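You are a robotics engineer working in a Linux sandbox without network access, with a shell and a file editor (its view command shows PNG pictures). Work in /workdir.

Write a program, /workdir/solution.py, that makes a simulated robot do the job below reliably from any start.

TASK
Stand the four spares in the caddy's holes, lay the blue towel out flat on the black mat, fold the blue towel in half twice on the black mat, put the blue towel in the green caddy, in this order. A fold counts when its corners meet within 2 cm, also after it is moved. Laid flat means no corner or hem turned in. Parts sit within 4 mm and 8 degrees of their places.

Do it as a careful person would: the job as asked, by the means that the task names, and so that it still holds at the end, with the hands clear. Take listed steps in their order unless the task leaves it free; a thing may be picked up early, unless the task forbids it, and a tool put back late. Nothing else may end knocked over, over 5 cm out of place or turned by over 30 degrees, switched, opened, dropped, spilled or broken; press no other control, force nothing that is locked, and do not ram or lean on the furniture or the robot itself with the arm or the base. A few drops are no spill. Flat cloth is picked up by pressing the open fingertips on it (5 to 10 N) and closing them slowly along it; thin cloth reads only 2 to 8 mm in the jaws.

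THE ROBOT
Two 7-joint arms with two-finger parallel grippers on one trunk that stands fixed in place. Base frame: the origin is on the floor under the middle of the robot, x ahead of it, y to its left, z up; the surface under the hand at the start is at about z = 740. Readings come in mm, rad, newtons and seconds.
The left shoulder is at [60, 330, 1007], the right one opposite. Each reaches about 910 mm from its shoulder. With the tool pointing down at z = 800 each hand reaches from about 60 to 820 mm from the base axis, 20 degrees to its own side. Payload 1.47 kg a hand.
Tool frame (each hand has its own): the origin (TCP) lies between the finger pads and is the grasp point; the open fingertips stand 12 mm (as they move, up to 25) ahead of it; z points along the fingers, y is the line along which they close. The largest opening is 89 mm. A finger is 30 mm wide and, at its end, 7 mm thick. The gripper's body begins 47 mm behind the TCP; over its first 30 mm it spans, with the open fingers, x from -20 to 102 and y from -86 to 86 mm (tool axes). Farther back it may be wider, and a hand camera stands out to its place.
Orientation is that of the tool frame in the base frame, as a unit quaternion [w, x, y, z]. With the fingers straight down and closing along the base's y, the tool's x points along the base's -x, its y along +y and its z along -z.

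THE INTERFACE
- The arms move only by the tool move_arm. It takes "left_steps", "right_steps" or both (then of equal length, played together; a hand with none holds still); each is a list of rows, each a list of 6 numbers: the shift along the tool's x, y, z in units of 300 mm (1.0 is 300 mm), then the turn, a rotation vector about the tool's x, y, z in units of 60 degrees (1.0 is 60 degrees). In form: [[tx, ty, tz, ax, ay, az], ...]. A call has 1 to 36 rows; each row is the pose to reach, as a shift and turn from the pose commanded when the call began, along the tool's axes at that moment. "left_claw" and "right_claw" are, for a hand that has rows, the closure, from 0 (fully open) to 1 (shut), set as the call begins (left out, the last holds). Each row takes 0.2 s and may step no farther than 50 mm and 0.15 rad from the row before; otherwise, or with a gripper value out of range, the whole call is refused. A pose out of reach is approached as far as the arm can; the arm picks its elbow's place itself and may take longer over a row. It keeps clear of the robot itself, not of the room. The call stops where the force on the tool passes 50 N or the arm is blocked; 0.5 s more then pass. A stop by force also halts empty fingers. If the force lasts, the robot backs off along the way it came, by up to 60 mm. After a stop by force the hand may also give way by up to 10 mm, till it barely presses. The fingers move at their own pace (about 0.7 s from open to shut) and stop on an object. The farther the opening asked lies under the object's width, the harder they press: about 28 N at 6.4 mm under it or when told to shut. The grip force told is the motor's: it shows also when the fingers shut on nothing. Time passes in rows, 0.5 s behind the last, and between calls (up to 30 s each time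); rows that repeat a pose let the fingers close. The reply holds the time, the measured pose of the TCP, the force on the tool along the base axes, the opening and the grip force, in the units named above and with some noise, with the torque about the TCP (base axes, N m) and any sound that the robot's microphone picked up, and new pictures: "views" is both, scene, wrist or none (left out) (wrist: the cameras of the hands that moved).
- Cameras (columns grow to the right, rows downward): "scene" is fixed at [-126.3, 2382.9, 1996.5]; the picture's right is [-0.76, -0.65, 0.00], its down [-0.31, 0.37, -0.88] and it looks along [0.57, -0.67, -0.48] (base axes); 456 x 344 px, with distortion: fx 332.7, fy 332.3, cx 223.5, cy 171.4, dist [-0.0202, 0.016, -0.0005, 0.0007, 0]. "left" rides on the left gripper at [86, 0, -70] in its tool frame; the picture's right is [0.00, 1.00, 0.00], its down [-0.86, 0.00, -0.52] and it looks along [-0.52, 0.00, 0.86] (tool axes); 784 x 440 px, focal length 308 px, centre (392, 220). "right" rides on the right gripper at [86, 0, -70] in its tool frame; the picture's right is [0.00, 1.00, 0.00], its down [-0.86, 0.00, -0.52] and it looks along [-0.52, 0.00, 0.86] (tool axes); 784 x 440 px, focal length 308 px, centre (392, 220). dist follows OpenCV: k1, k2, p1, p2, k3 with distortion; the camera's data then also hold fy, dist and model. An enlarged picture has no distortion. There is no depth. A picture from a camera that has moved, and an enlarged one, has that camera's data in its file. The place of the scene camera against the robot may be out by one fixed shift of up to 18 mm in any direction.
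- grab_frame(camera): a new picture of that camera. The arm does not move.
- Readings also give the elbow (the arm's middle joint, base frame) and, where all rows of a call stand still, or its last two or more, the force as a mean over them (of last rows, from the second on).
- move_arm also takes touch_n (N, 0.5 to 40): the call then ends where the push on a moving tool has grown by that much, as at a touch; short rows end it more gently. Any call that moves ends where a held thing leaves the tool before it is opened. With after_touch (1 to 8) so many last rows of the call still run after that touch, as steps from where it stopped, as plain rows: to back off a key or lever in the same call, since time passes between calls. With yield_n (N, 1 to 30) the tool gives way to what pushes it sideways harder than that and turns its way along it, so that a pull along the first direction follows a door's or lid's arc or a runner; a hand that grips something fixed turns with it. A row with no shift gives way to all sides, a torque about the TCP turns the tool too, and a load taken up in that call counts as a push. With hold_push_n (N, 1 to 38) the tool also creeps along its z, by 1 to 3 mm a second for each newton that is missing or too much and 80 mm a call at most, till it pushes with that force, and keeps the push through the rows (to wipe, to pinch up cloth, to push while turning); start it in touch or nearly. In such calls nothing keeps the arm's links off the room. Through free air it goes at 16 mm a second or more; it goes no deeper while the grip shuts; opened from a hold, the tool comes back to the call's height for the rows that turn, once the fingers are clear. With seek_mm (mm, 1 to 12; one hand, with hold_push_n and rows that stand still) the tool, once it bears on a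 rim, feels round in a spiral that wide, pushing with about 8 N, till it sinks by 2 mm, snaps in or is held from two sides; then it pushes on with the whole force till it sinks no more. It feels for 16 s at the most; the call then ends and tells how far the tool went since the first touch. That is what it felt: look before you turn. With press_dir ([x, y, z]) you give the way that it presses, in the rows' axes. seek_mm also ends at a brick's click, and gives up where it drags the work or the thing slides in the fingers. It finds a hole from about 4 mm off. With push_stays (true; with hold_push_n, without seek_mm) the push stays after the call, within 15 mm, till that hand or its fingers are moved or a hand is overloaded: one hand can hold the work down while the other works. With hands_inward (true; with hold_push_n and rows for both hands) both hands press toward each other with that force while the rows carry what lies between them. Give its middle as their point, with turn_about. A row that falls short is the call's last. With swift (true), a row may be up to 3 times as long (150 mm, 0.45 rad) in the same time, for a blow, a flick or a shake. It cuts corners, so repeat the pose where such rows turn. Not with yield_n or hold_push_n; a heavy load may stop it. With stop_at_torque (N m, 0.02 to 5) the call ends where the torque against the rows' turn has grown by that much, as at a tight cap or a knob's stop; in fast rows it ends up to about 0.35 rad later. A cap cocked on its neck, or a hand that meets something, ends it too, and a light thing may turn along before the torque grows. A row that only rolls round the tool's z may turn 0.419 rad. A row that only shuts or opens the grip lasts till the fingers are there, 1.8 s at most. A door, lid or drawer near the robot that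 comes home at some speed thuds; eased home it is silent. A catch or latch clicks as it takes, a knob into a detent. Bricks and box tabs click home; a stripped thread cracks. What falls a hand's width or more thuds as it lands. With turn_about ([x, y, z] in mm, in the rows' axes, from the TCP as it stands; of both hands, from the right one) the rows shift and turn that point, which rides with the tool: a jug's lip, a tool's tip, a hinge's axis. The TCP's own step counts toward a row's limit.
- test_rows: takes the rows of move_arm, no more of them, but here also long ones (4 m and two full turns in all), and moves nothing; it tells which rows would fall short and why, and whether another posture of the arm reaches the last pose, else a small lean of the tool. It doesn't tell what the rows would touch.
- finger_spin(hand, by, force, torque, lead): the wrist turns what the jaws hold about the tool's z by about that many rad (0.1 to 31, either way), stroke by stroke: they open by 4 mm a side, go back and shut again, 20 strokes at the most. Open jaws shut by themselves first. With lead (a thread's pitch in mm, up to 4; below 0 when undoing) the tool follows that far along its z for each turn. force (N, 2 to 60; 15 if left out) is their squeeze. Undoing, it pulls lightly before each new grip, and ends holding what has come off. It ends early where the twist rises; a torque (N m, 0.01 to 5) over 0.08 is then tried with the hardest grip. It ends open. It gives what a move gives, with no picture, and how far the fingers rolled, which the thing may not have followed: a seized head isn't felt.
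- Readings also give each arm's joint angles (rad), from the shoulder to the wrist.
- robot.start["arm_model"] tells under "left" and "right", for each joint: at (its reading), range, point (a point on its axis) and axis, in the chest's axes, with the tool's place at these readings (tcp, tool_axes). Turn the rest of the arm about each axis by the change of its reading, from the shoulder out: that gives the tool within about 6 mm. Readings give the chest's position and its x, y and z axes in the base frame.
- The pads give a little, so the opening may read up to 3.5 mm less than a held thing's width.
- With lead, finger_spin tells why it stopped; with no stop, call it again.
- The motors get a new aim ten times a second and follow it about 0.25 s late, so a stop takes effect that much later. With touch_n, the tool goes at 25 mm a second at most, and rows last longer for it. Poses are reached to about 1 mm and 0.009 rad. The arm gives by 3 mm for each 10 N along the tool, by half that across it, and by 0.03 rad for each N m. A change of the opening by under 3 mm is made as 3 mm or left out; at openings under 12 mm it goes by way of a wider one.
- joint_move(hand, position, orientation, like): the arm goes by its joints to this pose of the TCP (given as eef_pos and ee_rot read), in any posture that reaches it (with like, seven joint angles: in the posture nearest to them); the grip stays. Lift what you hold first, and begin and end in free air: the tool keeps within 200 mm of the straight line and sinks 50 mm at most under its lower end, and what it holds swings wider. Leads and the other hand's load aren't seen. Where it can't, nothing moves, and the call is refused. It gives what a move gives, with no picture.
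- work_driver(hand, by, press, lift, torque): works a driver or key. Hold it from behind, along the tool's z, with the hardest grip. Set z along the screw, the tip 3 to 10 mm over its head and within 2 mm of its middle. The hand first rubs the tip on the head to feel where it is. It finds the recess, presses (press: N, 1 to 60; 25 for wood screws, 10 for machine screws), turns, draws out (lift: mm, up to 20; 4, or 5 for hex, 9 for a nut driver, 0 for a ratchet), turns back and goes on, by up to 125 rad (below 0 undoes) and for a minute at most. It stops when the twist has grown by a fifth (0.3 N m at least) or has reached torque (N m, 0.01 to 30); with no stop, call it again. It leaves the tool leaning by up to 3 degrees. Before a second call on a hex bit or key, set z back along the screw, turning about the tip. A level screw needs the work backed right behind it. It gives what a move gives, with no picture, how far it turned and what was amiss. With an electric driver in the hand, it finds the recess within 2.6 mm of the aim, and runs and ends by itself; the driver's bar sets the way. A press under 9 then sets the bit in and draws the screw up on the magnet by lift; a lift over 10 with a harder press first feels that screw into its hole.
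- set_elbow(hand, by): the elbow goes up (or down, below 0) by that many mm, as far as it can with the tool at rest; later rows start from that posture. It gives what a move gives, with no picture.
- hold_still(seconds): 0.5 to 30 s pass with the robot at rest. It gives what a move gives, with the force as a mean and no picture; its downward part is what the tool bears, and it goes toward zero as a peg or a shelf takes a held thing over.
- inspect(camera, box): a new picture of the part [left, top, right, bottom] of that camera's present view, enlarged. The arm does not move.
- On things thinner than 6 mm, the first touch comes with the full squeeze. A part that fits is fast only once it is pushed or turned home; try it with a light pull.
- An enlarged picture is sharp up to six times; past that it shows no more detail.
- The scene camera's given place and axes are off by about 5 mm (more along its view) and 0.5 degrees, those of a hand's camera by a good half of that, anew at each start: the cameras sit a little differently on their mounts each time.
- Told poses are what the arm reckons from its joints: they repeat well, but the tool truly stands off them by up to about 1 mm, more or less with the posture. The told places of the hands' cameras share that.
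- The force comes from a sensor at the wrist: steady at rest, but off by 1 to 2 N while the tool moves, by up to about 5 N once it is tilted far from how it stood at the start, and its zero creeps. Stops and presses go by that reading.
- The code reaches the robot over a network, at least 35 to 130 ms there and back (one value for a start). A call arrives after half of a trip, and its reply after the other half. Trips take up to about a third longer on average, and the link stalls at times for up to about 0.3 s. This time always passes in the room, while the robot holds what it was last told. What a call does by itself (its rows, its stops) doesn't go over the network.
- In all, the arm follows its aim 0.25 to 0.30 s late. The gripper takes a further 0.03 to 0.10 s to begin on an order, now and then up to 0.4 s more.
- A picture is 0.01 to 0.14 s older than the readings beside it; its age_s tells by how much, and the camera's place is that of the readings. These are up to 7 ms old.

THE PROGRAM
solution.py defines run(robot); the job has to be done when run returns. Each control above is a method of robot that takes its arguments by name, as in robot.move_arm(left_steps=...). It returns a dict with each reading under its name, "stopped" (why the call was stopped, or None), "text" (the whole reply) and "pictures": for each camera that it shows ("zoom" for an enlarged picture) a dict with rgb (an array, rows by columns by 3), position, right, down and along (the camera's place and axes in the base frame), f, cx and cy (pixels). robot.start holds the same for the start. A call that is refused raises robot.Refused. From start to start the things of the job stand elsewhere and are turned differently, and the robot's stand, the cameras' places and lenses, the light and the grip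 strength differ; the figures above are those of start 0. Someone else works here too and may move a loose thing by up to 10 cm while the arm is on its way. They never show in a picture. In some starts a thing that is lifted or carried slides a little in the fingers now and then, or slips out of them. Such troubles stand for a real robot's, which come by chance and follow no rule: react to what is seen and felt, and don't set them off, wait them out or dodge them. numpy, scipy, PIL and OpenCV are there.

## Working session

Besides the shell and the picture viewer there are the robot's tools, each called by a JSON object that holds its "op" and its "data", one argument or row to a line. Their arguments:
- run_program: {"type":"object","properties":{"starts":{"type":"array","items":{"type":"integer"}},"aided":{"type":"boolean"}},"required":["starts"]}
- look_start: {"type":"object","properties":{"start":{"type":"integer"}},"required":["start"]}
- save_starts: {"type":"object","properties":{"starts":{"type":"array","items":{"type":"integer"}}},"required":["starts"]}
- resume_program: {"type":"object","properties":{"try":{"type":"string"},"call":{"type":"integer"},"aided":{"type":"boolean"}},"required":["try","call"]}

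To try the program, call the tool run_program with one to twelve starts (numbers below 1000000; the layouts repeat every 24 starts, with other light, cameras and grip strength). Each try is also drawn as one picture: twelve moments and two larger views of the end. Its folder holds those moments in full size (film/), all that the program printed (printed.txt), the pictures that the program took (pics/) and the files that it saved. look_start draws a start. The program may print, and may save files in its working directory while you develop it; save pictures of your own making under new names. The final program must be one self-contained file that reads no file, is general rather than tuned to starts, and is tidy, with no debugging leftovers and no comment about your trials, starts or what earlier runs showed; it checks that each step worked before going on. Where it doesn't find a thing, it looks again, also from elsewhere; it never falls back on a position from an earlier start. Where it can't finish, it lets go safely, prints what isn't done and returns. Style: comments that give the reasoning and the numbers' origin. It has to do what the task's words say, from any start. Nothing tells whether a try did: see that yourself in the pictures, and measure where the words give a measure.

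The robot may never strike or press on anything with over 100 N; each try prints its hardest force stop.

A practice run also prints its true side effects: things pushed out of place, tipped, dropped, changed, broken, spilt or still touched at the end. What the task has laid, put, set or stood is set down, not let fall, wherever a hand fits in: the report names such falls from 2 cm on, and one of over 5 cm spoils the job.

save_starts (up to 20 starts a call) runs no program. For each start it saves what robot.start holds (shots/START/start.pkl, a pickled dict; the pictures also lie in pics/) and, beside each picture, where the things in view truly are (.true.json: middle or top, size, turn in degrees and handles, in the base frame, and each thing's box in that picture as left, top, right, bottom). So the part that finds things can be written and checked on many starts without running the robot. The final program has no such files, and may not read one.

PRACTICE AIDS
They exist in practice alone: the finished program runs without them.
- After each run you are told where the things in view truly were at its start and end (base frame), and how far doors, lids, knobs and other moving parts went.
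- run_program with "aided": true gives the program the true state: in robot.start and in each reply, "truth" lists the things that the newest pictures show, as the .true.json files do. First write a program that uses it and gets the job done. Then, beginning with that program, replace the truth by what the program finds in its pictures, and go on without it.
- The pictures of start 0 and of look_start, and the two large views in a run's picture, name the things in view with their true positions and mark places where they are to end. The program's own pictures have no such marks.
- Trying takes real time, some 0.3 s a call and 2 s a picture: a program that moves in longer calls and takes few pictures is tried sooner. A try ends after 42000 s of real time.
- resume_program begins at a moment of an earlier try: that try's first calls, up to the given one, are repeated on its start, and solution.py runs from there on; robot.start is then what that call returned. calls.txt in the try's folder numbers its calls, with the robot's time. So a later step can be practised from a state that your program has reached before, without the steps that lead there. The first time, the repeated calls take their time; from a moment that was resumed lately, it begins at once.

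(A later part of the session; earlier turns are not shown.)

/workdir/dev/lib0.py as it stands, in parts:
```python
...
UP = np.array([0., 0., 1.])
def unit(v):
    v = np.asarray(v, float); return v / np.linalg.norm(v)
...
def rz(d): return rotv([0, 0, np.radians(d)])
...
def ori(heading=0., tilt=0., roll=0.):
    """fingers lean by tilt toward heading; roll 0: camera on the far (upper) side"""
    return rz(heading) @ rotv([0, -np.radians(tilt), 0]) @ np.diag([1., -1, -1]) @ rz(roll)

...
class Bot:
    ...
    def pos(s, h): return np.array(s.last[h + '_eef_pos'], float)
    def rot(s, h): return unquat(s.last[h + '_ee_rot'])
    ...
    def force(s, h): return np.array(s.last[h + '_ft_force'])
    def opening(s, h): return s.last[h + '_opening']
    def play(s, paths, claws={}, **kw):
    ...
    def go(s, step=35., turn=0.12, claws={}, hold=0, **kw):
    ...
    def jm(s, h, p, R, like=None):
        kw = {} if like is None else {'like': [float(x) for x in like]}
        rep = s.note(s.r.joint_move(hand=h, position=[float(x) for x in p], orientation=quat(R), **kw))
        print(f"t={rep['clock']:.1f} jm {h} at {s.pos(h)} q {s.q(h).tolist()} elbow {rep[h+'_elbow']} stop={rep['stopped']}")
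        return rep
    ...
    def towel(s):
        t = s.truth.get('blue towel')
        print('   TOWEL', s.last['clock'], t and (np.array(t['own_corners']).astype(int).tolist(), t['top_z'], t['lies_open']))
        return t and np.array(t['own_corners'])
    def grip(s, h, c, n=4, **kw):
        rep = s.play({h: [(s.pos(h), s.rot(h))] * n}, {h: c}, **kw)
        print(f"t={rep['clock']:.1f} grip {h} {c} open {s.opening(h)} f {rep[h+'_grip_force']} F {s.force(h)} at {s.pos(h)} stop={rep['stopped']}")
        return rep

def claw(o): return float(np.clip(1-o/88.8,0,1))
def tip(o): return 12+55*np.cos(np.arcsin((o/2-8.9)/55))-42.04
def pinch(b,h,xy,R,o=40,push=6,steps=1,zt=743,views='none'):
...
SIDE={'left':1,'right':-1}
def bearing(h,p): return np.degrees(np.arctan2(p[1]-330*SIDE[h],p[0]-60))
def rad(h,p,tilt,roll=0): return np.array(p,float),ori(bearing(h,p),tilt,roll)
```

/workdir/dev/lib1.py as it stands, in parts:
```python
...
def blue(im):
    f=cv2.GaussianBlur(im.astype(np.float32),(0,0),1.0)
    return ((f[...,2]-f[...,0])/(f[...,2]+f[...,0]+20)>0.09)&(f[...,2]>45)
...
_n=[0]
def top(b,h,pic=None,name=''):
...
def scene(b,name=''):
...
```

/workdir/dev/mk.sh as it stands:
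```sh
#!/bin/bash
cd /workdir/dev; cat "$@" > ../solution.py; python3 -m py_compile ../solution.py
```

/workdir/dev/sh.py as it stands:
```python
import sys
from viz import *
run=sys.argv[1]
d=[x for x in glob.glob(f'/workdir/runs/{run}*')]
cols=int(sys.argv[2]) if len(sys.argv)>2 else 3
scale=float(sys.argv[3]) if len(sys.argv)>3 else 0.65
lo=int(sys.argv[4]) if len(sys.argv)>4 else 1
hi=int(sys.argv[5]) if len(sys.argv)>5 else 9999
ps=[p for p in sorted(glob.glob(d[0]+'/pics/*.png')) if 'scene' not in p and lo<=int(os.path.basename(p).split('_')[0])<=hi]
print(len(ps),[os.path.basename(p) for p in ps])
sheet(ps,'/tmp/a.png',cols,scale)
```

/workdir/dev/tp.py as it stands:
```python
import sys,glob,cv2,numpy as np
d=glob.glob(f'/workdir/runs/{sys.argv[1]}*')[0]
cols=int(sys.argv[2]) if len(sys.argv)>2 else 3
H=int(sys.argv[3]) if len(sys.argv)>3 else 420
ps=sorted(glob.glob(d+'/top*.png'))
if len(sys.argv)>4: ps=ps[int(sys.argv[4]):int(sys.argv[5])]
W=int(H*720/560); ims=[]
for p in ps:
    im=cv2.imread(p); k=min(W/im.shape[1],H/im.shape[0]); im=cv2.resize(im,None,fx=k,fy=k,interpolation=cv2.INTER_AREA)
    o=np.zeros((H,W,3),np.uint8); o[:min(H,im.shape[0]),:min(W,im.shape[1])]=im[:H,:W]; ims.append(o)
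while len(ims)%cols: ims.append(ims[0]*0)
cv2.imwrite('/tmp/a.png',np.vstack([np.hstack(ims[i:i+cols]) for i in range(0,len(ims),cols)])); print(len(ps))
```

```bash
cd /workdir/dev; cat > lib2.py <<'EOF'

OTHER={'left':'right','right':'left'}
def rays(c,uv):
    uv=np.asarray(uv,float)
    r=np.array(c['along'])+((uv[...,0]-c['cx'])/c['f'])[...,None]*np.array(c['right'])+((uv[...,1]-c['cy'])/c['f'])[...,None]*np.array(c['down'])
    return r/np.linalg.norm(r,axis=-1,keepdims=True)
def meet(lines):
    A=np.zeros((3,3)); y=np.zeros(3)
    for o,r in lines:
        M=np.eye(3)-np.outer(r,r); A+=M; y+=M@o
    p=np.linalg.solve(A,y)
    return p,max(np.linalg.norm(np.cross(p-o,r)) for o,r in lines)
def lowest_ray(c,H,d,name=''):
    o=np.array(c['position']); m=cv2.morphologyEx(blue(c['rgb']).astype(np.uint8),cv2.MORPH_OPEN,np.ones((2,2)))
    v,u=np.nonzero(m); r=rays(c,np.c_[u,v]+.5); P=o+r*(((H-o)@d)/(r@d))[:,None]
    ok=(np.abs((P-H)@np.cross(UP,d))<130)&(r@d>0.2)
    m[v[~ok],u[~ok]]=0
    n,lab,st,_=cv2.connectedComponentsWithStats(m); k=1+st[1:,4].argmax()
    sel=lab[v,u]==k; z=np.where(sel,P[:,2],9e9); low=z<z.min()+2
    im=c['rgb'][:,:,::-1].copy(); cv2.circle(im,(int(u[low].mean()),int(v[low].mean())),5,(0,0,255),1)
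    _n[0]+=1; cv2.putText(im,'%d %s'%(_n[0],name),(10,20),0,0.6,(0,255,0)); cv2.imwrite('top%02d.png'%_n[0],im)
    return (o,unit(r[low].mean(0))),P[low].mean(0)
def eye(c,R): return np.array(c,float)-R@np.array([86,0,-70.]),R
def take_lowest(b,h):
    g=OTHER[h]; H=b.pos(g)+15*b.rot(g)[:,2]; th=bearing(h,H); d=rz(th)[:,0]; R=ori(th,85)
    c=b.go(**{h:eye(H-280*d-[0,0,170],R)},claws={h:0},views='wrist')['pictures'][h]
    l1,t=lowest_ray(c,H,d,'v1'); print('  t1',t)
    c=b.go(**{h:eye(t-230*d+[0,0,45],R)},views='wrist')['pictures'][h]
    l2,t2=lowest_ray(c,H,d,'v2'); R=ori(th,95)
    t,e=meet([l1,l2]); print('  t2',t2,t,'%.1f'%e)
    if abs((t-H)@d)>70: t=t2
    c=b.go(**{h:(t-85*d+[0,0,10],R)},views='wrist')['pictures'][h]
    l3,t3=lowest_ray(c,H,d,'v3'); t,e=meet([l2,l3]); print('  t3',t,'%.1f'%e,meet([l1,l2,l3])); b.towel()
    c=b.go(**{h:(t+[0,0,10],R)},step=25,views='wrist')['pictures'][h]; lowest_ray(c,H,d,'in')
    c=b.grip(h,1,n=1,views='wrist')['pictures'][h]; lowest_ray(c,H,d,'shut')
    return H[2]-t[2]
def shake(b,hs,n=3,amp=110):
    b.play({h:[(b.pos(h)+[0,0,dz],b.rot(h)) for dz in [-amp,-amp,0,0]*n] for h in hs},swift=True)
def stretch(b,far,f=2.0):
    u=unit(b.pos('left')-b.pos('right')); D=np.linalg.norm(b.pos('left')-b.pos('right')); k=(far-D)/2
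    b.go(left=(b.pos('left')+k*u,None),right=(b.pos('right')-k*u,None),step=5,touch_n=f)
    D=np.linalg.norm(b.pos('left')-b.pos('right')); print('  span %.0f'%D,b.opening('left'),b.opening('right')); return D
EOF
cat > e15.py <<'EOF'
def run(robot):
    b=Bot(robot); t0=time.time()
    b.go(left=[rad('left',(640,40,1300),60),rad('left',(680,-40,1380),75)])
    b.jm('right',*rad('right',(470,-170,1110),85),[0.45,-0.3,0,2.87,0,-0.9,0])
    L=take_lowest(b,'right'); print('L',L,time.time()-t0)
    b.go(left=[rad('left',(680,100,1300),65),rad('left',(700,190,1150),40,30),rad('left',(740,215,1020),28,50)],
         right=[rad('right',(680,-90,1050),75),rad('right',(700,-125,1060),45,-30),rad('right',(740,-125,1020),28,-50)])
    D=stretch(b,430); scene(b,'taut')
    yl,yr=b.pos('left')[1]-4,b.pos('right')[1]+4
    b.go(left=[rad('left',(750,yl,965),28,50),rad('left',(650,yl,900),22,50),rad('left',(520,yl,785),15,50)],right=[rad('right',(750,yr,965),28,-50),rad('right',(650,yr,900),22,-50),rad('right',(520,yr,785),15,-50)],step=48)
    b.grip('right',0.5,n=1)
    r=b.go(right=[(b.pos('right')+[0,-20,60],None),rad('right',(540,-80,1070),31)],claws={'right':0},views='wrist')
    top(b,'right',r['pictures']['right'])
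    print('real',time.time()-t0)
EOF
./mk.sh lib0.py lib1.py lib2.py e15.py; tail -1 ../runs/017_start0/calls.txt
```

```text
133 273.1 s grab_frame
```

{"op": "resume_program", "data": {
  "try": "017_start0",
  "call": 133,
  "aided": true
}}

```text
start 0: the program ran to its end; ended at 304 s after 17 calls; force stops 0; side effects: shop towel is still touched; picture: runs/018_start0/film.png
truly, at the start (base frame, mm): grease pot middle [671.0, -43.0, 770.0], turned -97.0 degrees; oil phial middle [623.0, -106.0, 785.0], turned -69.0 degrees; plug carton middle [727.0, -104.0, 780.0], turned -80.0 degrees; tube spanner middle [583.0, -192.0, 778.0], turned -89.0 degrees; blue towel middle [727.0, 218.0, 759.0], its own corners [[699.0, 221.0, 741.0], [672.0, 152.0, 765.0], [665.0, 182.0, 772.0], [830.0, 277.0, 741.0]], 23% lying open; black mat top [690.0, -85.0, 743.0], turned -90.0 degrees; green caddy top [648.0, -405.0, 744.0], turned -90.0 degrees; green caddy middle [675.0, -405.0, 757.0], turned -90.0 degrees
truly, at the end (base frame, mm): grease pot middle [793.0, -340.0, 771.0], turned -102.0 degrees; oil phial middle [793.0, -391.0, 786.0], turned -77.0 degrees; plug carton middle [794.0, -434.0, 781.0], turned -90.0 degrees; tube spanner middle [794.0, -473.0, 779.0], turned -108.0 degrees; blue towel middle [664.0, 247.0, 758.0], its own corners [[533.0, 242.0, 771.0], [706.0, 321.0, 741.0], [647.0, 155.0, 741.0], [752.0, 237.0, 741.0]], 27% lying open; black mat top [690.0, -85.0, 743.0], turned -90.0 degrees; green caddy top [647.0, -406.0, 744.0], turned -90.0 degrees
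t=279.8 jm right at [ 523.7 -185.2 1098.1] q [1.089, -0.501, -0.513, 2.69, 0.778, -0.504, -0.211] elbow [36.2, -431.1, 1286.0] stop=stopped (right hand): the arm was blocked; the commanded pose is now the measured one
  elbow [36.2, -431.1, 1286.0] -> [15.0, -406.0, 1290.9] 1.1 s
  elbow [23.9, -399.1, 1294.1] -> [25.0, -399.0, 1293.9] 0.9 s
  t1 [700.3 -68.3 916.2]
  t2 [675.7 -12.8 894.1] [671.3 -51.9 914.6] 30.3
  t3 [ 560.7 -108.6  964.2] 26.9 (array([647.6, -72.7, 943.6]), np.float64(42.98004525599279))
   TOWEL 288.1 ([[697, -52, 1391], [722, -109, 1169], [659, -74, 961], [703, -85, 1044]], 1391.0, 0.1)
t=290.7 grip right 1 open 0.0 f 22.4 F [ 0.8 -0.7 -0.3] at [ 560.5 -108.6  973.6] stop=None
L 410.4134221250788 55.067599296569824
  span 430 2.3 0.0
   TOWEL 297.3 ([[755, 244, 1010], [791, 279, 791], [647, 157, 741], [755, 208, 741]], 1010.0, 0.16)
t=301.2 grip right 0.5 open 44.9 f 0.0 F [ 0.1  0.  -0.4] at [ 520.7 -167.6  784.3] stop=None
   TOWEL 303.8 ([[533, 242, 771], [706, 321, 741], [647, 155, 741], [752, 237, 741]], 803.0, 0.27)
  outline [[763, 237], [729, 305], [693, 333], [614, 323], [559, 298], [555, 275], [533, 254], [652, 256], [650, 235], [659, 212], [647, 195], [638, 132], [663, 135], [674, 125], [689, 132], [700, 165], [734, 195], [736, 223]] side 149
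real 98.92368912696838
```

```bash
cd /workdir/dev; python3 tp.py 018 3 420
```

```text
7
```

View /tmp/a.png

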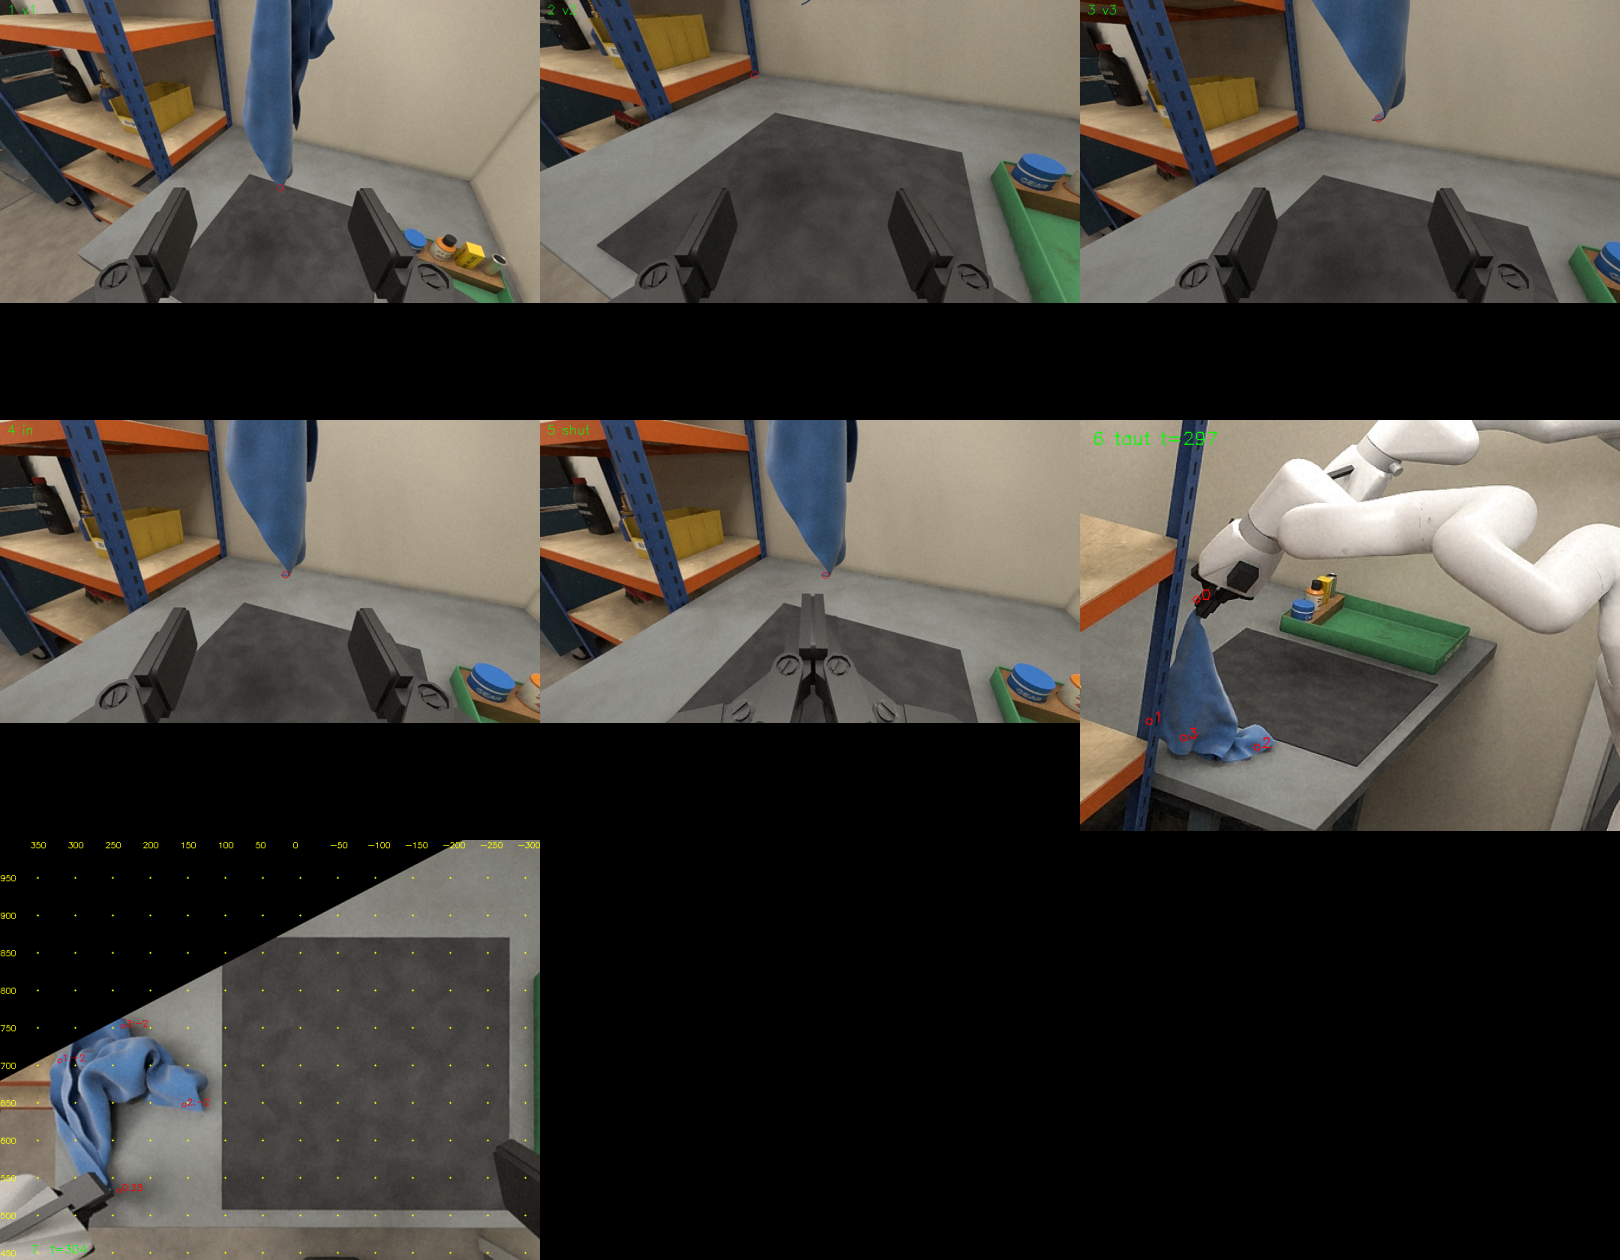

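```bash
cd /workdir/dev; python3 - <<'EOF'
s=open('lib2.py').read()
a=s.index('def take_lowest'); e=s.index('def shake')
s=s[:a]+'''def take_lowest(b,h):
    g=OTHER[h]; H=b.pos(g)+15*b.rot(g)[:,2]; th=bearing(h,H); d=rz(th)[:,0]; R=ori(th,85); side=-SIDE[h]*rz(th)[:,1]
    c=b.go(**{h:eye(H-250*d-[0,0,170],R)},claws={h:0},views='wrist')['pictures'][h]
    l1,t=lowest_ray(c,H,d,'v1'); print('  t1',t)
    t=l1[0]+(t-l1[0])*0.75
    p=t-190*d+55*side+[0,0,50]; R=ori(bearing(h,p),88)
    c=b.go(**{h:eye(p,R)},views='wrist')['pictures'][h]
    l2,t2=lowest_ray(c,H,d,'v2'); R=ori(th,95)
    t,e=meet([l1,l2]); print('  t2',t2,t,'%.1f'%e)
    c=b.go(**{h:(t-75*d+[0,0,10],R)},views='wrist')['pictures'][h]
    l3,t3=lowest_ray(c,H,d,'v3'); t,e=meet([l2,l3]); print('  t3',t,'%.1f'%e,meet([l1,l2,l3])); b.towel()
    c=b.go(**{h:(t+[0,0,10],R)},step=25,views='wrist')['pictures'][h]; lowest_ray(c,H,d,'in')
    c=b.grip(h,1,n=1,views='wrist')['pictures'][h]; lowest_ray(c,H,d,'shut')
    return H[2]-t[2]
'''+s[e:]
open('lib2.py','w').write(s)
EOF
cat > e15.py <<'EOF'
def run(robot):
    b=Bot(robot); t0=time.time()
    b.go(left=[rad('left',(640,40,1300),60),rad('left',(670,-100,1370),80)])
    b.jm('right',*rad('right',(530,-260,1100),45),[0.15,-0.3,0,2.4,0,0.4,0])
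    b.verbose=True
    L=take_lowest(b,'right'); print('L',L,time.time()-t0)
    b.verbose=False
    if b.opening('right')<0.8: return
    b.go(left=[rad('left',(680,60,1300),65),rad('left',(700,170,1150),40,30),rad('left',(740,195,1020),28,50)],
         right=[rad('right',(680,-130,1050),75),rad('right',(700,-145,1060),45,-30),rad('right',(740,-145,1020),28,-50)])
    D=stretch(b,430); scene(b,'taut')
    yl,yr=b.pos('left')[1]-4,b.pos('right')[1]+4
    b.go(left=[rad('left',(750,yl,965),28,50),rad('left',(650,yl,900),22,50),rad('left',(520,yl,785),15,50)],right=[rad('right',(750,yr,965),28,-50),rad('right',(650,yr,900),22,-50),rad('right',(520,yr,785),15,-50)],step=48)
    b.grip('right',0.5,n=1)
    r=b.go(right=[(b.pos('right')+[0,-20,60],None),((540,-80,1070),ori(0,31))],claws={'right':0},views='wrist')
    top(b,'right',r['pictures']['right'])
    print('real',time.time()-t0)
EOF
./mk.sh lib0.py lib1.py lib2.py e15.py
```

```text
(no output)
```

{"op": "resume_program", "data": {
  "try": "017_start0",
  "call": 133,
  "aided": true
}}

```text
start 0: the program ran to its end; ended at 306 s after 16 calls; force stops 0; side effects: shop towel is still touched; picture: runs/019_start0/film.png
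truly, at the start (base frame, mm): grease pot middle [671.0, -43.0, 770.0], turned -97.0 degrees; oil phial middle [623.0, -106.0, 785.0], turned -69.0 degrees; plug carton middle [727.0, -104.0, 780.0], turned -80.0 degrees; tube spanner middle [583.0, -192.0, 778.0], turned -89.0 degrees; blue towel middle [727.0, 218.0, 759.0], its own corners [[699.0, 221.0, 741.0], [672.0, 152.0, 765.0], [665.0, 182.0, 772.0], [830.0, 277.0, 741.0]], 23% lying open; black mat top [690.0, -85.0, 743.0], turned -90.0 degrees; green caddy top [648.0, -405.0, 744.0], turned -90.0 degrees; green caddy middle [675.0, -405.0, 757.0], turned -90.0 degrees
truly, at the end (base frame, mm): grease pot middle [793.0, -340.0, 771.0], turned -102.0 degrees; oil phial middle [793.0, -391.0, 786.0], turned -77.0 degrees; plug carton middle [794.0, -434.0, 781.0], turned -90.0 degrees; tube spanner middle [794.0, -473.0, 779.0], turned -108.0 degrees; blue towel middle [550.0, 49.0, 745.0], its own corners [[533.0, 212.0, 771.0], [660.0, 95.0, 744.0], [464.0, -160.0, 733.0], [678.0, -27.0, 744.0]], 57% lying open; black mat top [690.0, -85.0, 743.0], turned -90.0 degrees; green caddy top [647.0, -406.0, 744.0], turned -90.0 degrees
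t=279.8 jm right at [ 529.7 -260.1 1100.1] q [0.145, -0.513, 0.003, 2.498, 0.003, 0.372, -0.002] elbow [-36.8, -344.1, 1288.0] stop=None
t=281.7 right at [ 505.7 -171.4 1105.6] err [ 0.3 -0.2  0.4] 0.2deg open 88.8 F [ 0.7 -1.1 -0.2] q [0.38, -0.26, -0.03, 2.85, 0.01, -0.94, -0.01] stop=None
  t1 [ 688.  -124.5  908.4]
t=284.4 right at [ 490.6 -125.2  941.4] err [-0.2 -0.5 -1. ] 0.5deg open 88.8 F [ 0.6 -0.6 -0.6] q [-0.41, 0.85, 0.89, 2.73, -0.12, -1.65, -0.65] stop=None
  t2 [ 688.9 -126.9  939.7] [ 651.7 -132.8  952.4] 2.0
  elbow [297.9, -390.0, 1175.2] -> [298.0, -390.0, 1175.9] 0.9 s
  elbow [299.9, -400.0, 1167.9] -> [268.8, -277.9, 1212.0] 1.5 s
t=288.5 right at [ 581.6 -157.7  962. ] err [ 0.5  0.2 -0.4] 0.3deg open 88.8 F [ 1.  -0.6 -0.5] q [0.19, 0.67, 0.12, 2.45, -0.07, -1.62, -0.08] stop=None
  t3 [ 658.  -130.5  950.2] 0.5 (array([ 651.9, -132.8,  952.8]), np.float64(2.0351444172494624))
   TOWEL 288.5 ([[686, -110, 1384], [703, -174, 1165], [651, -126, 954], [685, -146, 1039]], 1384.0, 0.1)
t=289.9 right at [ 658.  -131.2  960.4] err [-0.  -0.7  0.2] 0.3deg open 88.8 F [ 0.6 -0.7 -0.6] q [0.2, 0.78, 0.13, 2.15, -0.06, -1.44, -0.07] stop=None
t=291.3 grip right 1 open 1.6 f 27.8 F [ 0.8 -0.6 -0.5] at [ 657.9 -131.4  960.9] stop=None
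L 416.79449025344377 57.15497612953186
t=298.5 left at [ 739.2  229.8 1021.3] err [ -0.1 -10.3   0.5] 0.3deg open 2.3 F [ 0.3 -2.6 -0.2] q [-0.44, 0.48, 0.72, 1.55, -0.42, 0.76, -0.68] stop=stopped in row 10 (right hand): the force on the tool changed by as much as was asked; the
t=298.5 right at [ 739.7 -179.9 1020.1] err [ 0.2 10.   0.4] 0.1deg open 1.6 F [ 0.1  1.5 -0.6] q [-0.25, 0.47, 0.57, 1.52, -0.35, 0.74, -0.72] stop=stopped in row 10 (right hand): the force on the tool changed by as much as was asked; the
  span 410 2.3 1.6
   TOWEL 298.5 ([[754, 214, 1012], [731, 87, 856], [730, -191, 1030], [754, -39, 842]], 1041.0, 0.16)
t=302.9 grip right 0.5 open 44.5 f 0.1 F [ 0.2  0.  -0.3] at [ 519.5 -175.3  785.5] stop=None
   TOWEL 306.1 ([[533, 211, 771], [660, 95, 744], [464, -160, 733], [678, -27, 744]], 771.0, 0.57)
  outline [[467, -158], [676, -33], [639, 37], [662, 68], [669, 98], [550, 219], [544, 233], [523, 219], [513, 223], [497, 123], [503, 95], [492, 85], [470, -59]] side 221
real 115.7960479259491
```

```bash
cd /workdir/dev; python3 tp.py 019 3 420
```

```text
7
```

View /tmp/a.png

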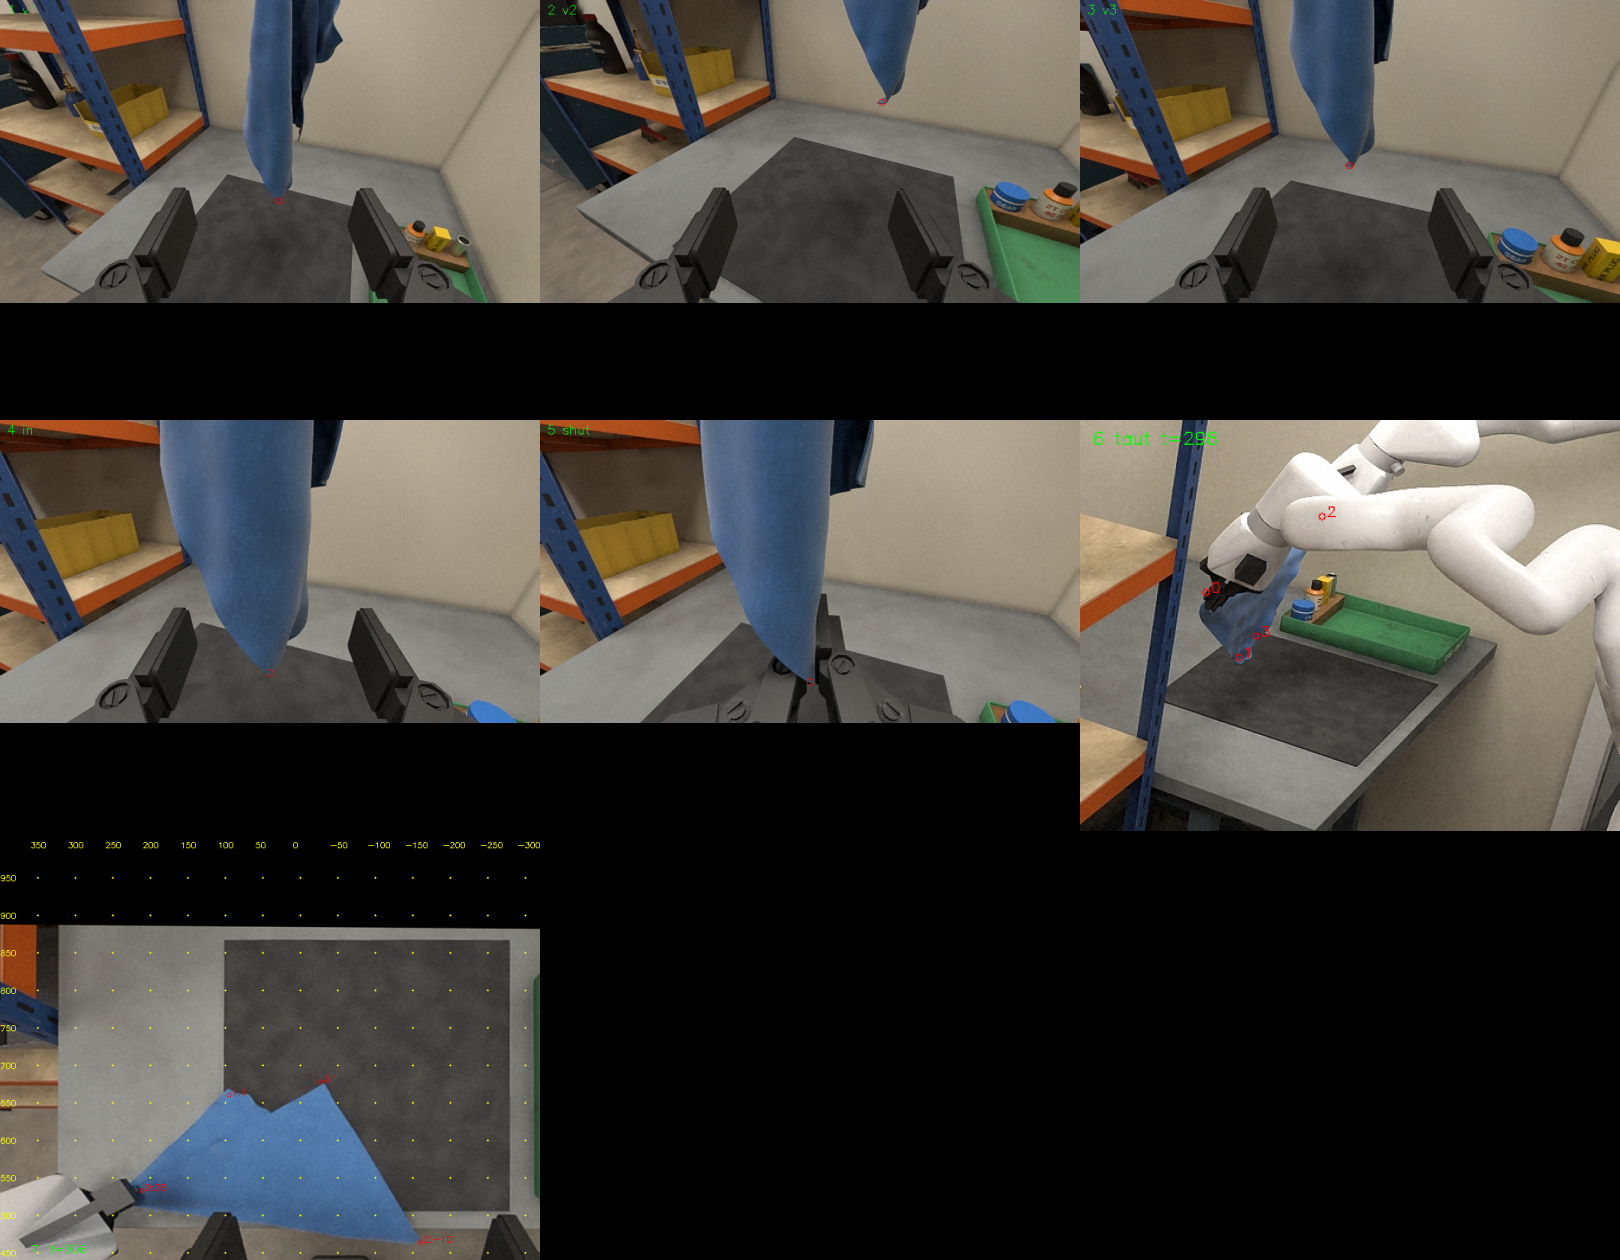

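```bash
cd /workdir/dev; cat > e16.py <<'EOF'
def run(robot):
    b=Bot(robot); t0=time.time()
    p=pinch(b,'right',(657,-22),ori(-14,0),o=30,views='wrist')
    b.go(left=[rad('left',(580,190,900),20,50),rad('left',(740,60,1130),35,50)],right=[((650,-60,900),ori(10,10)),rad('right',(740,-210,1130),35,-20)])
    b.towel(); scene(b,'up')
    shake(b,['left','right'],2); 
    D=stretch(b,345); scene(b,'taut')
    yl,yr=b.pos('left')[1]-4,b.pos('right')[1]+4
    b.go(left=rad('left',(790,yl,1015),35,50),right=rad('right',(790,yr,1015),35,-20),hold=3)
    b.go(left=[rad('left',(690,yl,950),28,50),rad('left',(555,yl,778),20,50)],right=[rad('right',(690,yr,950),28,-20),rad('right',(555,yr,778),20,-20)],step=48,views='wrist')
    b.play({h:[(b.pos(h),b.rot(h))] for h in ('left','right')},{'left':0.6,'right':0.6})
    r=b.go(left=[(b.pos('left')+[-20,10,60],None),((520,230,1050),ori(0,31))],right=[(b.pos('right')+[-20,-10,60],None),((550,-80,1070),ori(0,31))],claws={'right':0.6},views='wrist')
    top(b,'right',r['pictures']['right'])
    print('real',time.time()-t0)
EOF
./mk.sh lib0.py lib1.py lib2.py e16.py; tail -1 ../runs/019_start0/calls.txt
```

```text
149 306.1 s move_arm
```

{"op": "resume_program", "data": {
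  "try": "019_start0",
  "call": 149,
  "aided": true
}}

```text
start 0: the program ran to its end; ended at 336 s after 13 calls; force stops 0; side effects: none; picture: runs/020_start0/film.png
truly, at the start (base frame, mm): grease pot middle [671.0, -43.0, 770.0], turned -97.0 degrees; oil phial middle [623.0, -106.0, 785.0], turned -69.0 degrees; plug carton middle [727.0, -104.0, 780.0], turned -80.0 degrees; tube spanner middle [583.0, -192.0, 778.0], turned -89.0 degrees; blue towel middle [727.0, 218.0, 759.0], its own corners [[699.0, 221.0, 741.0], [672.0, 152.0, 765.0], [665.0, 182.0, 772.0], [830.0, 277.0, 741.0]], 23% lying open; black mat top [690.0, -85.0, 743.0], turned -90.0 degrees; green caddy top [648.0, -405.0, 744.0], turned -90.0 degrees; green caddy middle [675.0, -405.0, 757.0], turned -90.0 degrees
truly, at the end (base frame, mm): grease pot middle [793.0, -340.0, 771.0], turned -102.0 degrees; oil phial middle [793.0, -391.0, 786.0], turned -77.0 degrees; plug carton middle [794.0, -434.0, 781.0], turned -90.0 degrees; tube spanner middle [794.0, -473.0, 779.0], turned -108.0 degrees; blue towel middle [712.0, 119.0, 754.0], its own corners [[540.0, 84.0, 762.0], [768.0, 65.0, 761.0], [629.0, 93.0, 744.0], [777.0, 54.0, 744.0]], 26% lying open; black mat top [690.0, -85.0, 743.0], turned -90.0 degrees; green caddy top [647.0, -406.0, 744.0], turned -90.0 degrees
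t=310.4 right at [657.7 -21.6 769.1] err [0.7 0.4 9.5] 0.3deg open 30.0 F [0.1 0.6 0.6] q [0.01, 1.12, 0.81, 1.17, -0.78, 1.15, 1.07] stop=stopped in row 5 (right hand): the force on the tool changed by as much as was asked; the 
  touch at 744.4793194334355 [0.1 0.6 0.6]
t=316.1 grip right 1.0 open 0.4 f 1.9 F [-2.4 -1.4  6.1] at [657.7 -21.5 768.5] stop=None
  elbow [338.9, -289.0, 1103.0] -> [300.9, -211.8, 1137.0] 1.5 s
   TOWEL 321.6 ([[752, 41, 1123], [763, 20, 900], [604, 76, 744], [715, -3, 789]], 1123.0, 0.13)
   TOWEL 321.6 ([[752, 41, 1123], [765, 18, 900], [604, 76, 744], [720, -9, 789]], 1123.0, 0.13)
  span 345 2.3 0.0
   TOWEL 326.8 ([[752, 77, 1123], [773, 58, 900], [629, 88, 744], [732, 44, 786]], 1123.0, 0.13)
   TOWEL 336.3 ([[540, 84, 762], [768, 65, 761], [629, 93, 744], [777, 54, 744]], 786.0, 0.26)
  outline [[806, 123], [792, 130], [785, 172], [731, 195], [670, 171], [644, 133], [587, 113], [539, 82], [595, 67], [775, 48], [805, 87]] side 153
real 92.77624440193176
```

```bash
cd /workdir/dev; python3 sh.py 020 3 0.68; cp /tmp/a.png /tmp/b.png; python3 tp.py 020 3 420; python3 -c "
import cv2,numpy as np
a=cv2.imread('/tmp/a.png');b=cv2.imread('/tmp/b.png');w=min(a.shape[1],b.shape[1]);cv2.imwrite('/tmp/a.png',np.vstack([a[:,:w],b[:,:w]]))"
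```

```text
9 ['200_right.png', '201_right.png', '203_right.png', '207_zoom.png', '210_zoom.png', '212_left.png', '212_right.png', '214_left.png', '214_right.png']
3
```

View /tmp/a.png

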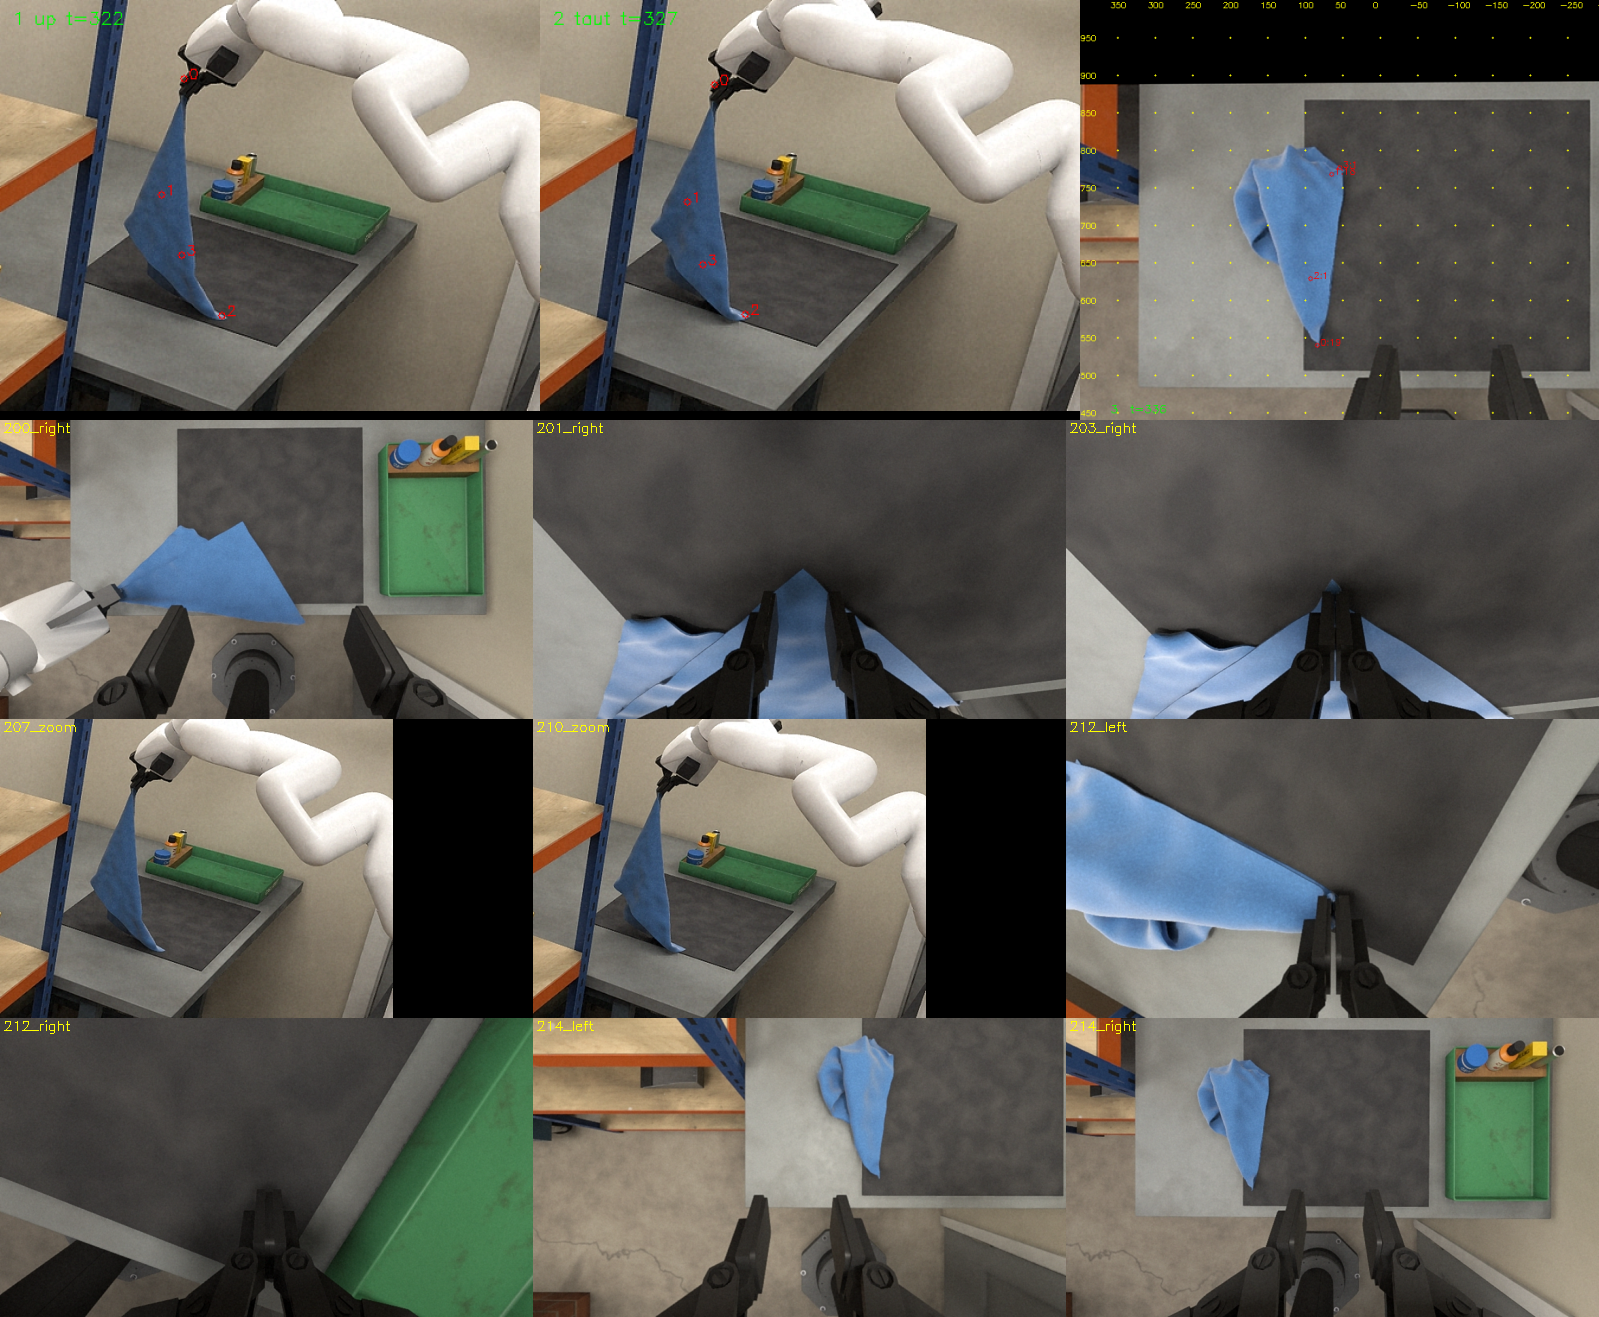

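```bash
cd /workdir/dev; cat >> lib2.py <<'EOF'
def pinch2(b,h,xy,R,o=40,push=6,zt=743,views='none',steps=1):
    low=tip(o)*-R[2,2]+15*abs(R[2,0])
    c=np.array([*xy,zt],float); p=c-tip(o)*R[:,2]; p[2]=zt+low
    b.go(**{h:[(p+[0,0,45],R),(p+[0,0,8],R)]},claws={h:claw(o)},views=views)
    t=b.last['clock']
    for k in range(0,steps+1):
        r=b.play({h:[(b.pos(h),b.rot(h))]*2},{h:claw(o*(1-k/steps))},hold_push_n=push,views=views if k==steps else 'none')
        print('   k%d o %.1f f %.1f z %.1f F %s t %.1f'%(k,b.opening(h),r[h+'_grip_force'],b.pos(h)[2]-tip(max(b.opening(h),0)),b.force(h),r['clock']-t))
    return p
EOF
cat > e17.py <<'EOF'
def run(robot):
    b=Bot(robot); t0=time.time(); h='right'
    for name,ang,off,o,push in [('across50',0,(34,0),50,9),('along50',90,(24,0),50,7),('along70',90,(47,0),70,7),('hem60',45,None,60,7)]:
        T=b.towel(); c=T[3,:2]; u1=unit(T[2,:2]-c); u2=np.array([u1[1],-u1[0]]); bis=unit(u1+u2)
        xy=c+off[0]*bis if off else c+40*u1+16*u2
        hd=np.degrees(np.arctan2(-bis[1],-bis[0]))+ang
        if not off: hd=np.degrees(np.arctan2(-u2[1],-u2[0]))
        hd=(hd+90)%180-90
        print(name,xy,hd)
        p=pinch2(b,h,xy,ori(hd,0),o=o,push=push,views='wrist')
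        q=b.pos(h); b.go(right=(q+[0,0,40],None),views='wrist'); print('   LIFTED',b.opening(h),b.last['right_grip_force']); b.towel()
        b.go(right=(q+[0,0,3],None)); b.grip(h,claw(40),n=1); b.go(right=(q+[0,0,70],None),views='wrist')
        print('real',time.time()-t0)
EOF
./mk.sh lib0.py lib1.py lib2.py e17.py
```

```text
(no output)
```

{"op": "resume_program", "data": {
  "try": "019_start0",
  "call": 149,
  "aided": true
}}

```text
start 0: the program ran to its end; ended at 354 s after 28 calls; force stops 0; side effects: shop towel is still touched; picture: runs/021_start0/film.png
truly, at the start (base frame, mm): grease pot middle [671.0, -43.0, 770.0], turned -97.0 degrees; oil phial middle [623.0, -106.0, 785.0], turned -69.0 degrees; plug carton middle [727.0, -104.0, 780.0], turned -80.0 degrees; tube spanner middle [583.0, -192.0, 778.0], turned -89.0 degrees; blue towel middle [727.0, 218.0, 759.0], its own corners [[699.0, 221.0, 741.0], [672.0, 152.0, 765.0], [665.0, 182.0, 772.0], [830.0, 277.0, 741.0]], 23% lying open; black mat top [690.0, -85.0, 743.0], turned -90.0 degrees; green caddy top [648.0, -405.0, 744.0], turned -90.0 degrees; green caddy middle [675.0, -405.0, 757.0], turned -90.0 degrees
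truly, at the end (base frame, mm): blue towel middle [575.0, 47.0, 749.0], its own corners [[533.0, 212.0, 771.0], [660.0, 95.0, 744.0], [557.0, -160.0, 744.0], [656.0, -41.0, 748.0]], 49% lying open; black mat top [690.0, -85.0, 743.0], turned -90.0 degrees; green caddy middle [674.0, -405.0, 757.0], turned -90.0 degrees
   TOWEL 306.1 ([[533, 211, 771], [660, 95, 744], [464, -160, 733], [678, -27, 744]], 771.0, 0.57)
across50 [644.9 -19.3] -13.139241927363301
   k0 o 50.1 f 0.1 z 744.3 F [-0.8 -0.1  2.7] t 1.0
   k1 o 5.6 f 4.6 z 744.2 F [-0.4 -1.1  9.1] t 6.8
t=317.3 right at [644.5 -18.8 801.8] err [-1.7 -0.9 -7. ] 0.2deg open 2.3 F [-0.4  0.6 -0.4] q [0.0, 1.02, 0.8, 1.25, -0.73, 1.17, 1.06] stop=None
   LIFTED 2.3 27.9
   TOWEL 317.3 ([[533, 211, 771], [660, 95, 744], [485, -163, 742], [676, -28, 790]], 790.0, 0.55)
t=319.4 grip right 0.5495495495495495 open 40.0 f 0.0 F [-0.1  0.1 -0.2] at [646.  -18.3 772.1] stop=None
real 56.00175499916077
   TOWEL 320.4 ([[533, 211, 771], [660, 95, 744], [485, -162, 742], [681, -32, 751]], 771.0, 0.56)
along50 [657.5 -27.2] 78.554936221079
   k0 o 50.1 f 0.1 z 745.0 F [-0.2  0.1 -0.1] t 1.0
   k1 o 3.2 f 28.0 z 744.0 F [-2.7  1.2  6.1] t 2.8
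   LIFTED 3.2 28.1
   TOWEL 327.9 ([[533, 211, 771], [660, 95, 744], [488, -161, 741], [659, -25, 792]], 792.0, 0.56)
t=330.0 grip right 0.5495495495495495 open 40.0 f 0.1 F [-0.2  0.1 -0.3] at [656.3 -25.4 770.9] stop=None
real 98.24102020263672
   TOWEL 331.1 ([[533, 211, 771], [660, 95, 744], [489, -162, 741], [686, -26, 751]], 771.0, 0.58)
along70 [639.8 -17.5] 79.61946562345975
   k0 o 69.9 f 0.1 z 744.7 F [-0.1  0.2  0.2] t 0.9
   k1 o 4.4 f 28.1 z 744.1 F [ 0.8 -0.8  7.4] t 4.1
t=337.6 right at [640.1 -17.7 803. ] err [-2.3 -0.7 -5.7] 0.5deg open 4.4 F [-0.4  0.3 -0.7] q [-0.07, 1.09, 0.97, 1.24, -0.89, 1.25, -0.48] stop=None
   LIFTED 4.4 28.5
   TOWEL 337.6 ([[533, 211, 771], [660, 95, 744], [506, -149, 744], [655, -19, 774]], 801.0, 0.48)
t=339.7 grip right 0.5495495495495495 open 40.4 f 0.0 F [-0.2  0.1 -0.2] at [642.7 -16.8 771.9] stop=None
real 141.1360673904419
   TOWEL 340.7 ([[533, 212, 771], [660, 95, 744], [506, -150, 744], [665, -18, 744]], 771.0, 0.52)
hem60 [624.  -31.2] -50.30092651652569
   k0 o 60.5 f 0.2 z 745.7 F [-0.7  0.3  1.5] t 1.0
   k1 o 3.6 f 28.3 z 745.1 F [2.7 2.5 7.7] t 4.3
t=350.8 right at [624.  -30.9 802.1] err [-3.2 -2.7 -7.5] 0.8deg open 3.6 F [-0.4  0.2 -0.3] q [0.02, 0.88, 0.66, 1.41, -0.58, 1.06, 1.68] stop=None
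   LIFTED 3.6 27.5
   TOWEL 350.8 ([[533, 211, 771], [660, 95, 744], [556, -160, 744], [647, -46, 769]], 811.0, 0.48)
t=352.8 grip right 0.5495495495495495 open 39.6 f 0.0 F [-0.2  0.  -0.4] at [627.9 -28.3 773.3] stop=None
real 196.9438030719757
```

```bash
cd /workdir/dev; python3 sh.py 021 4 0.52 201
```

```text
17 ['201_right.png', '202_right.png', '204_right.png', '205_right.png', '209_right.png', '210_right.png', '212_right.png', '213_right.png', '216_right.png', '217_right.png', '219_right.png', '221_right.png', '224_right.png', '225_right.png', '227_right.png', '228_right.png', '231_right.png']
```

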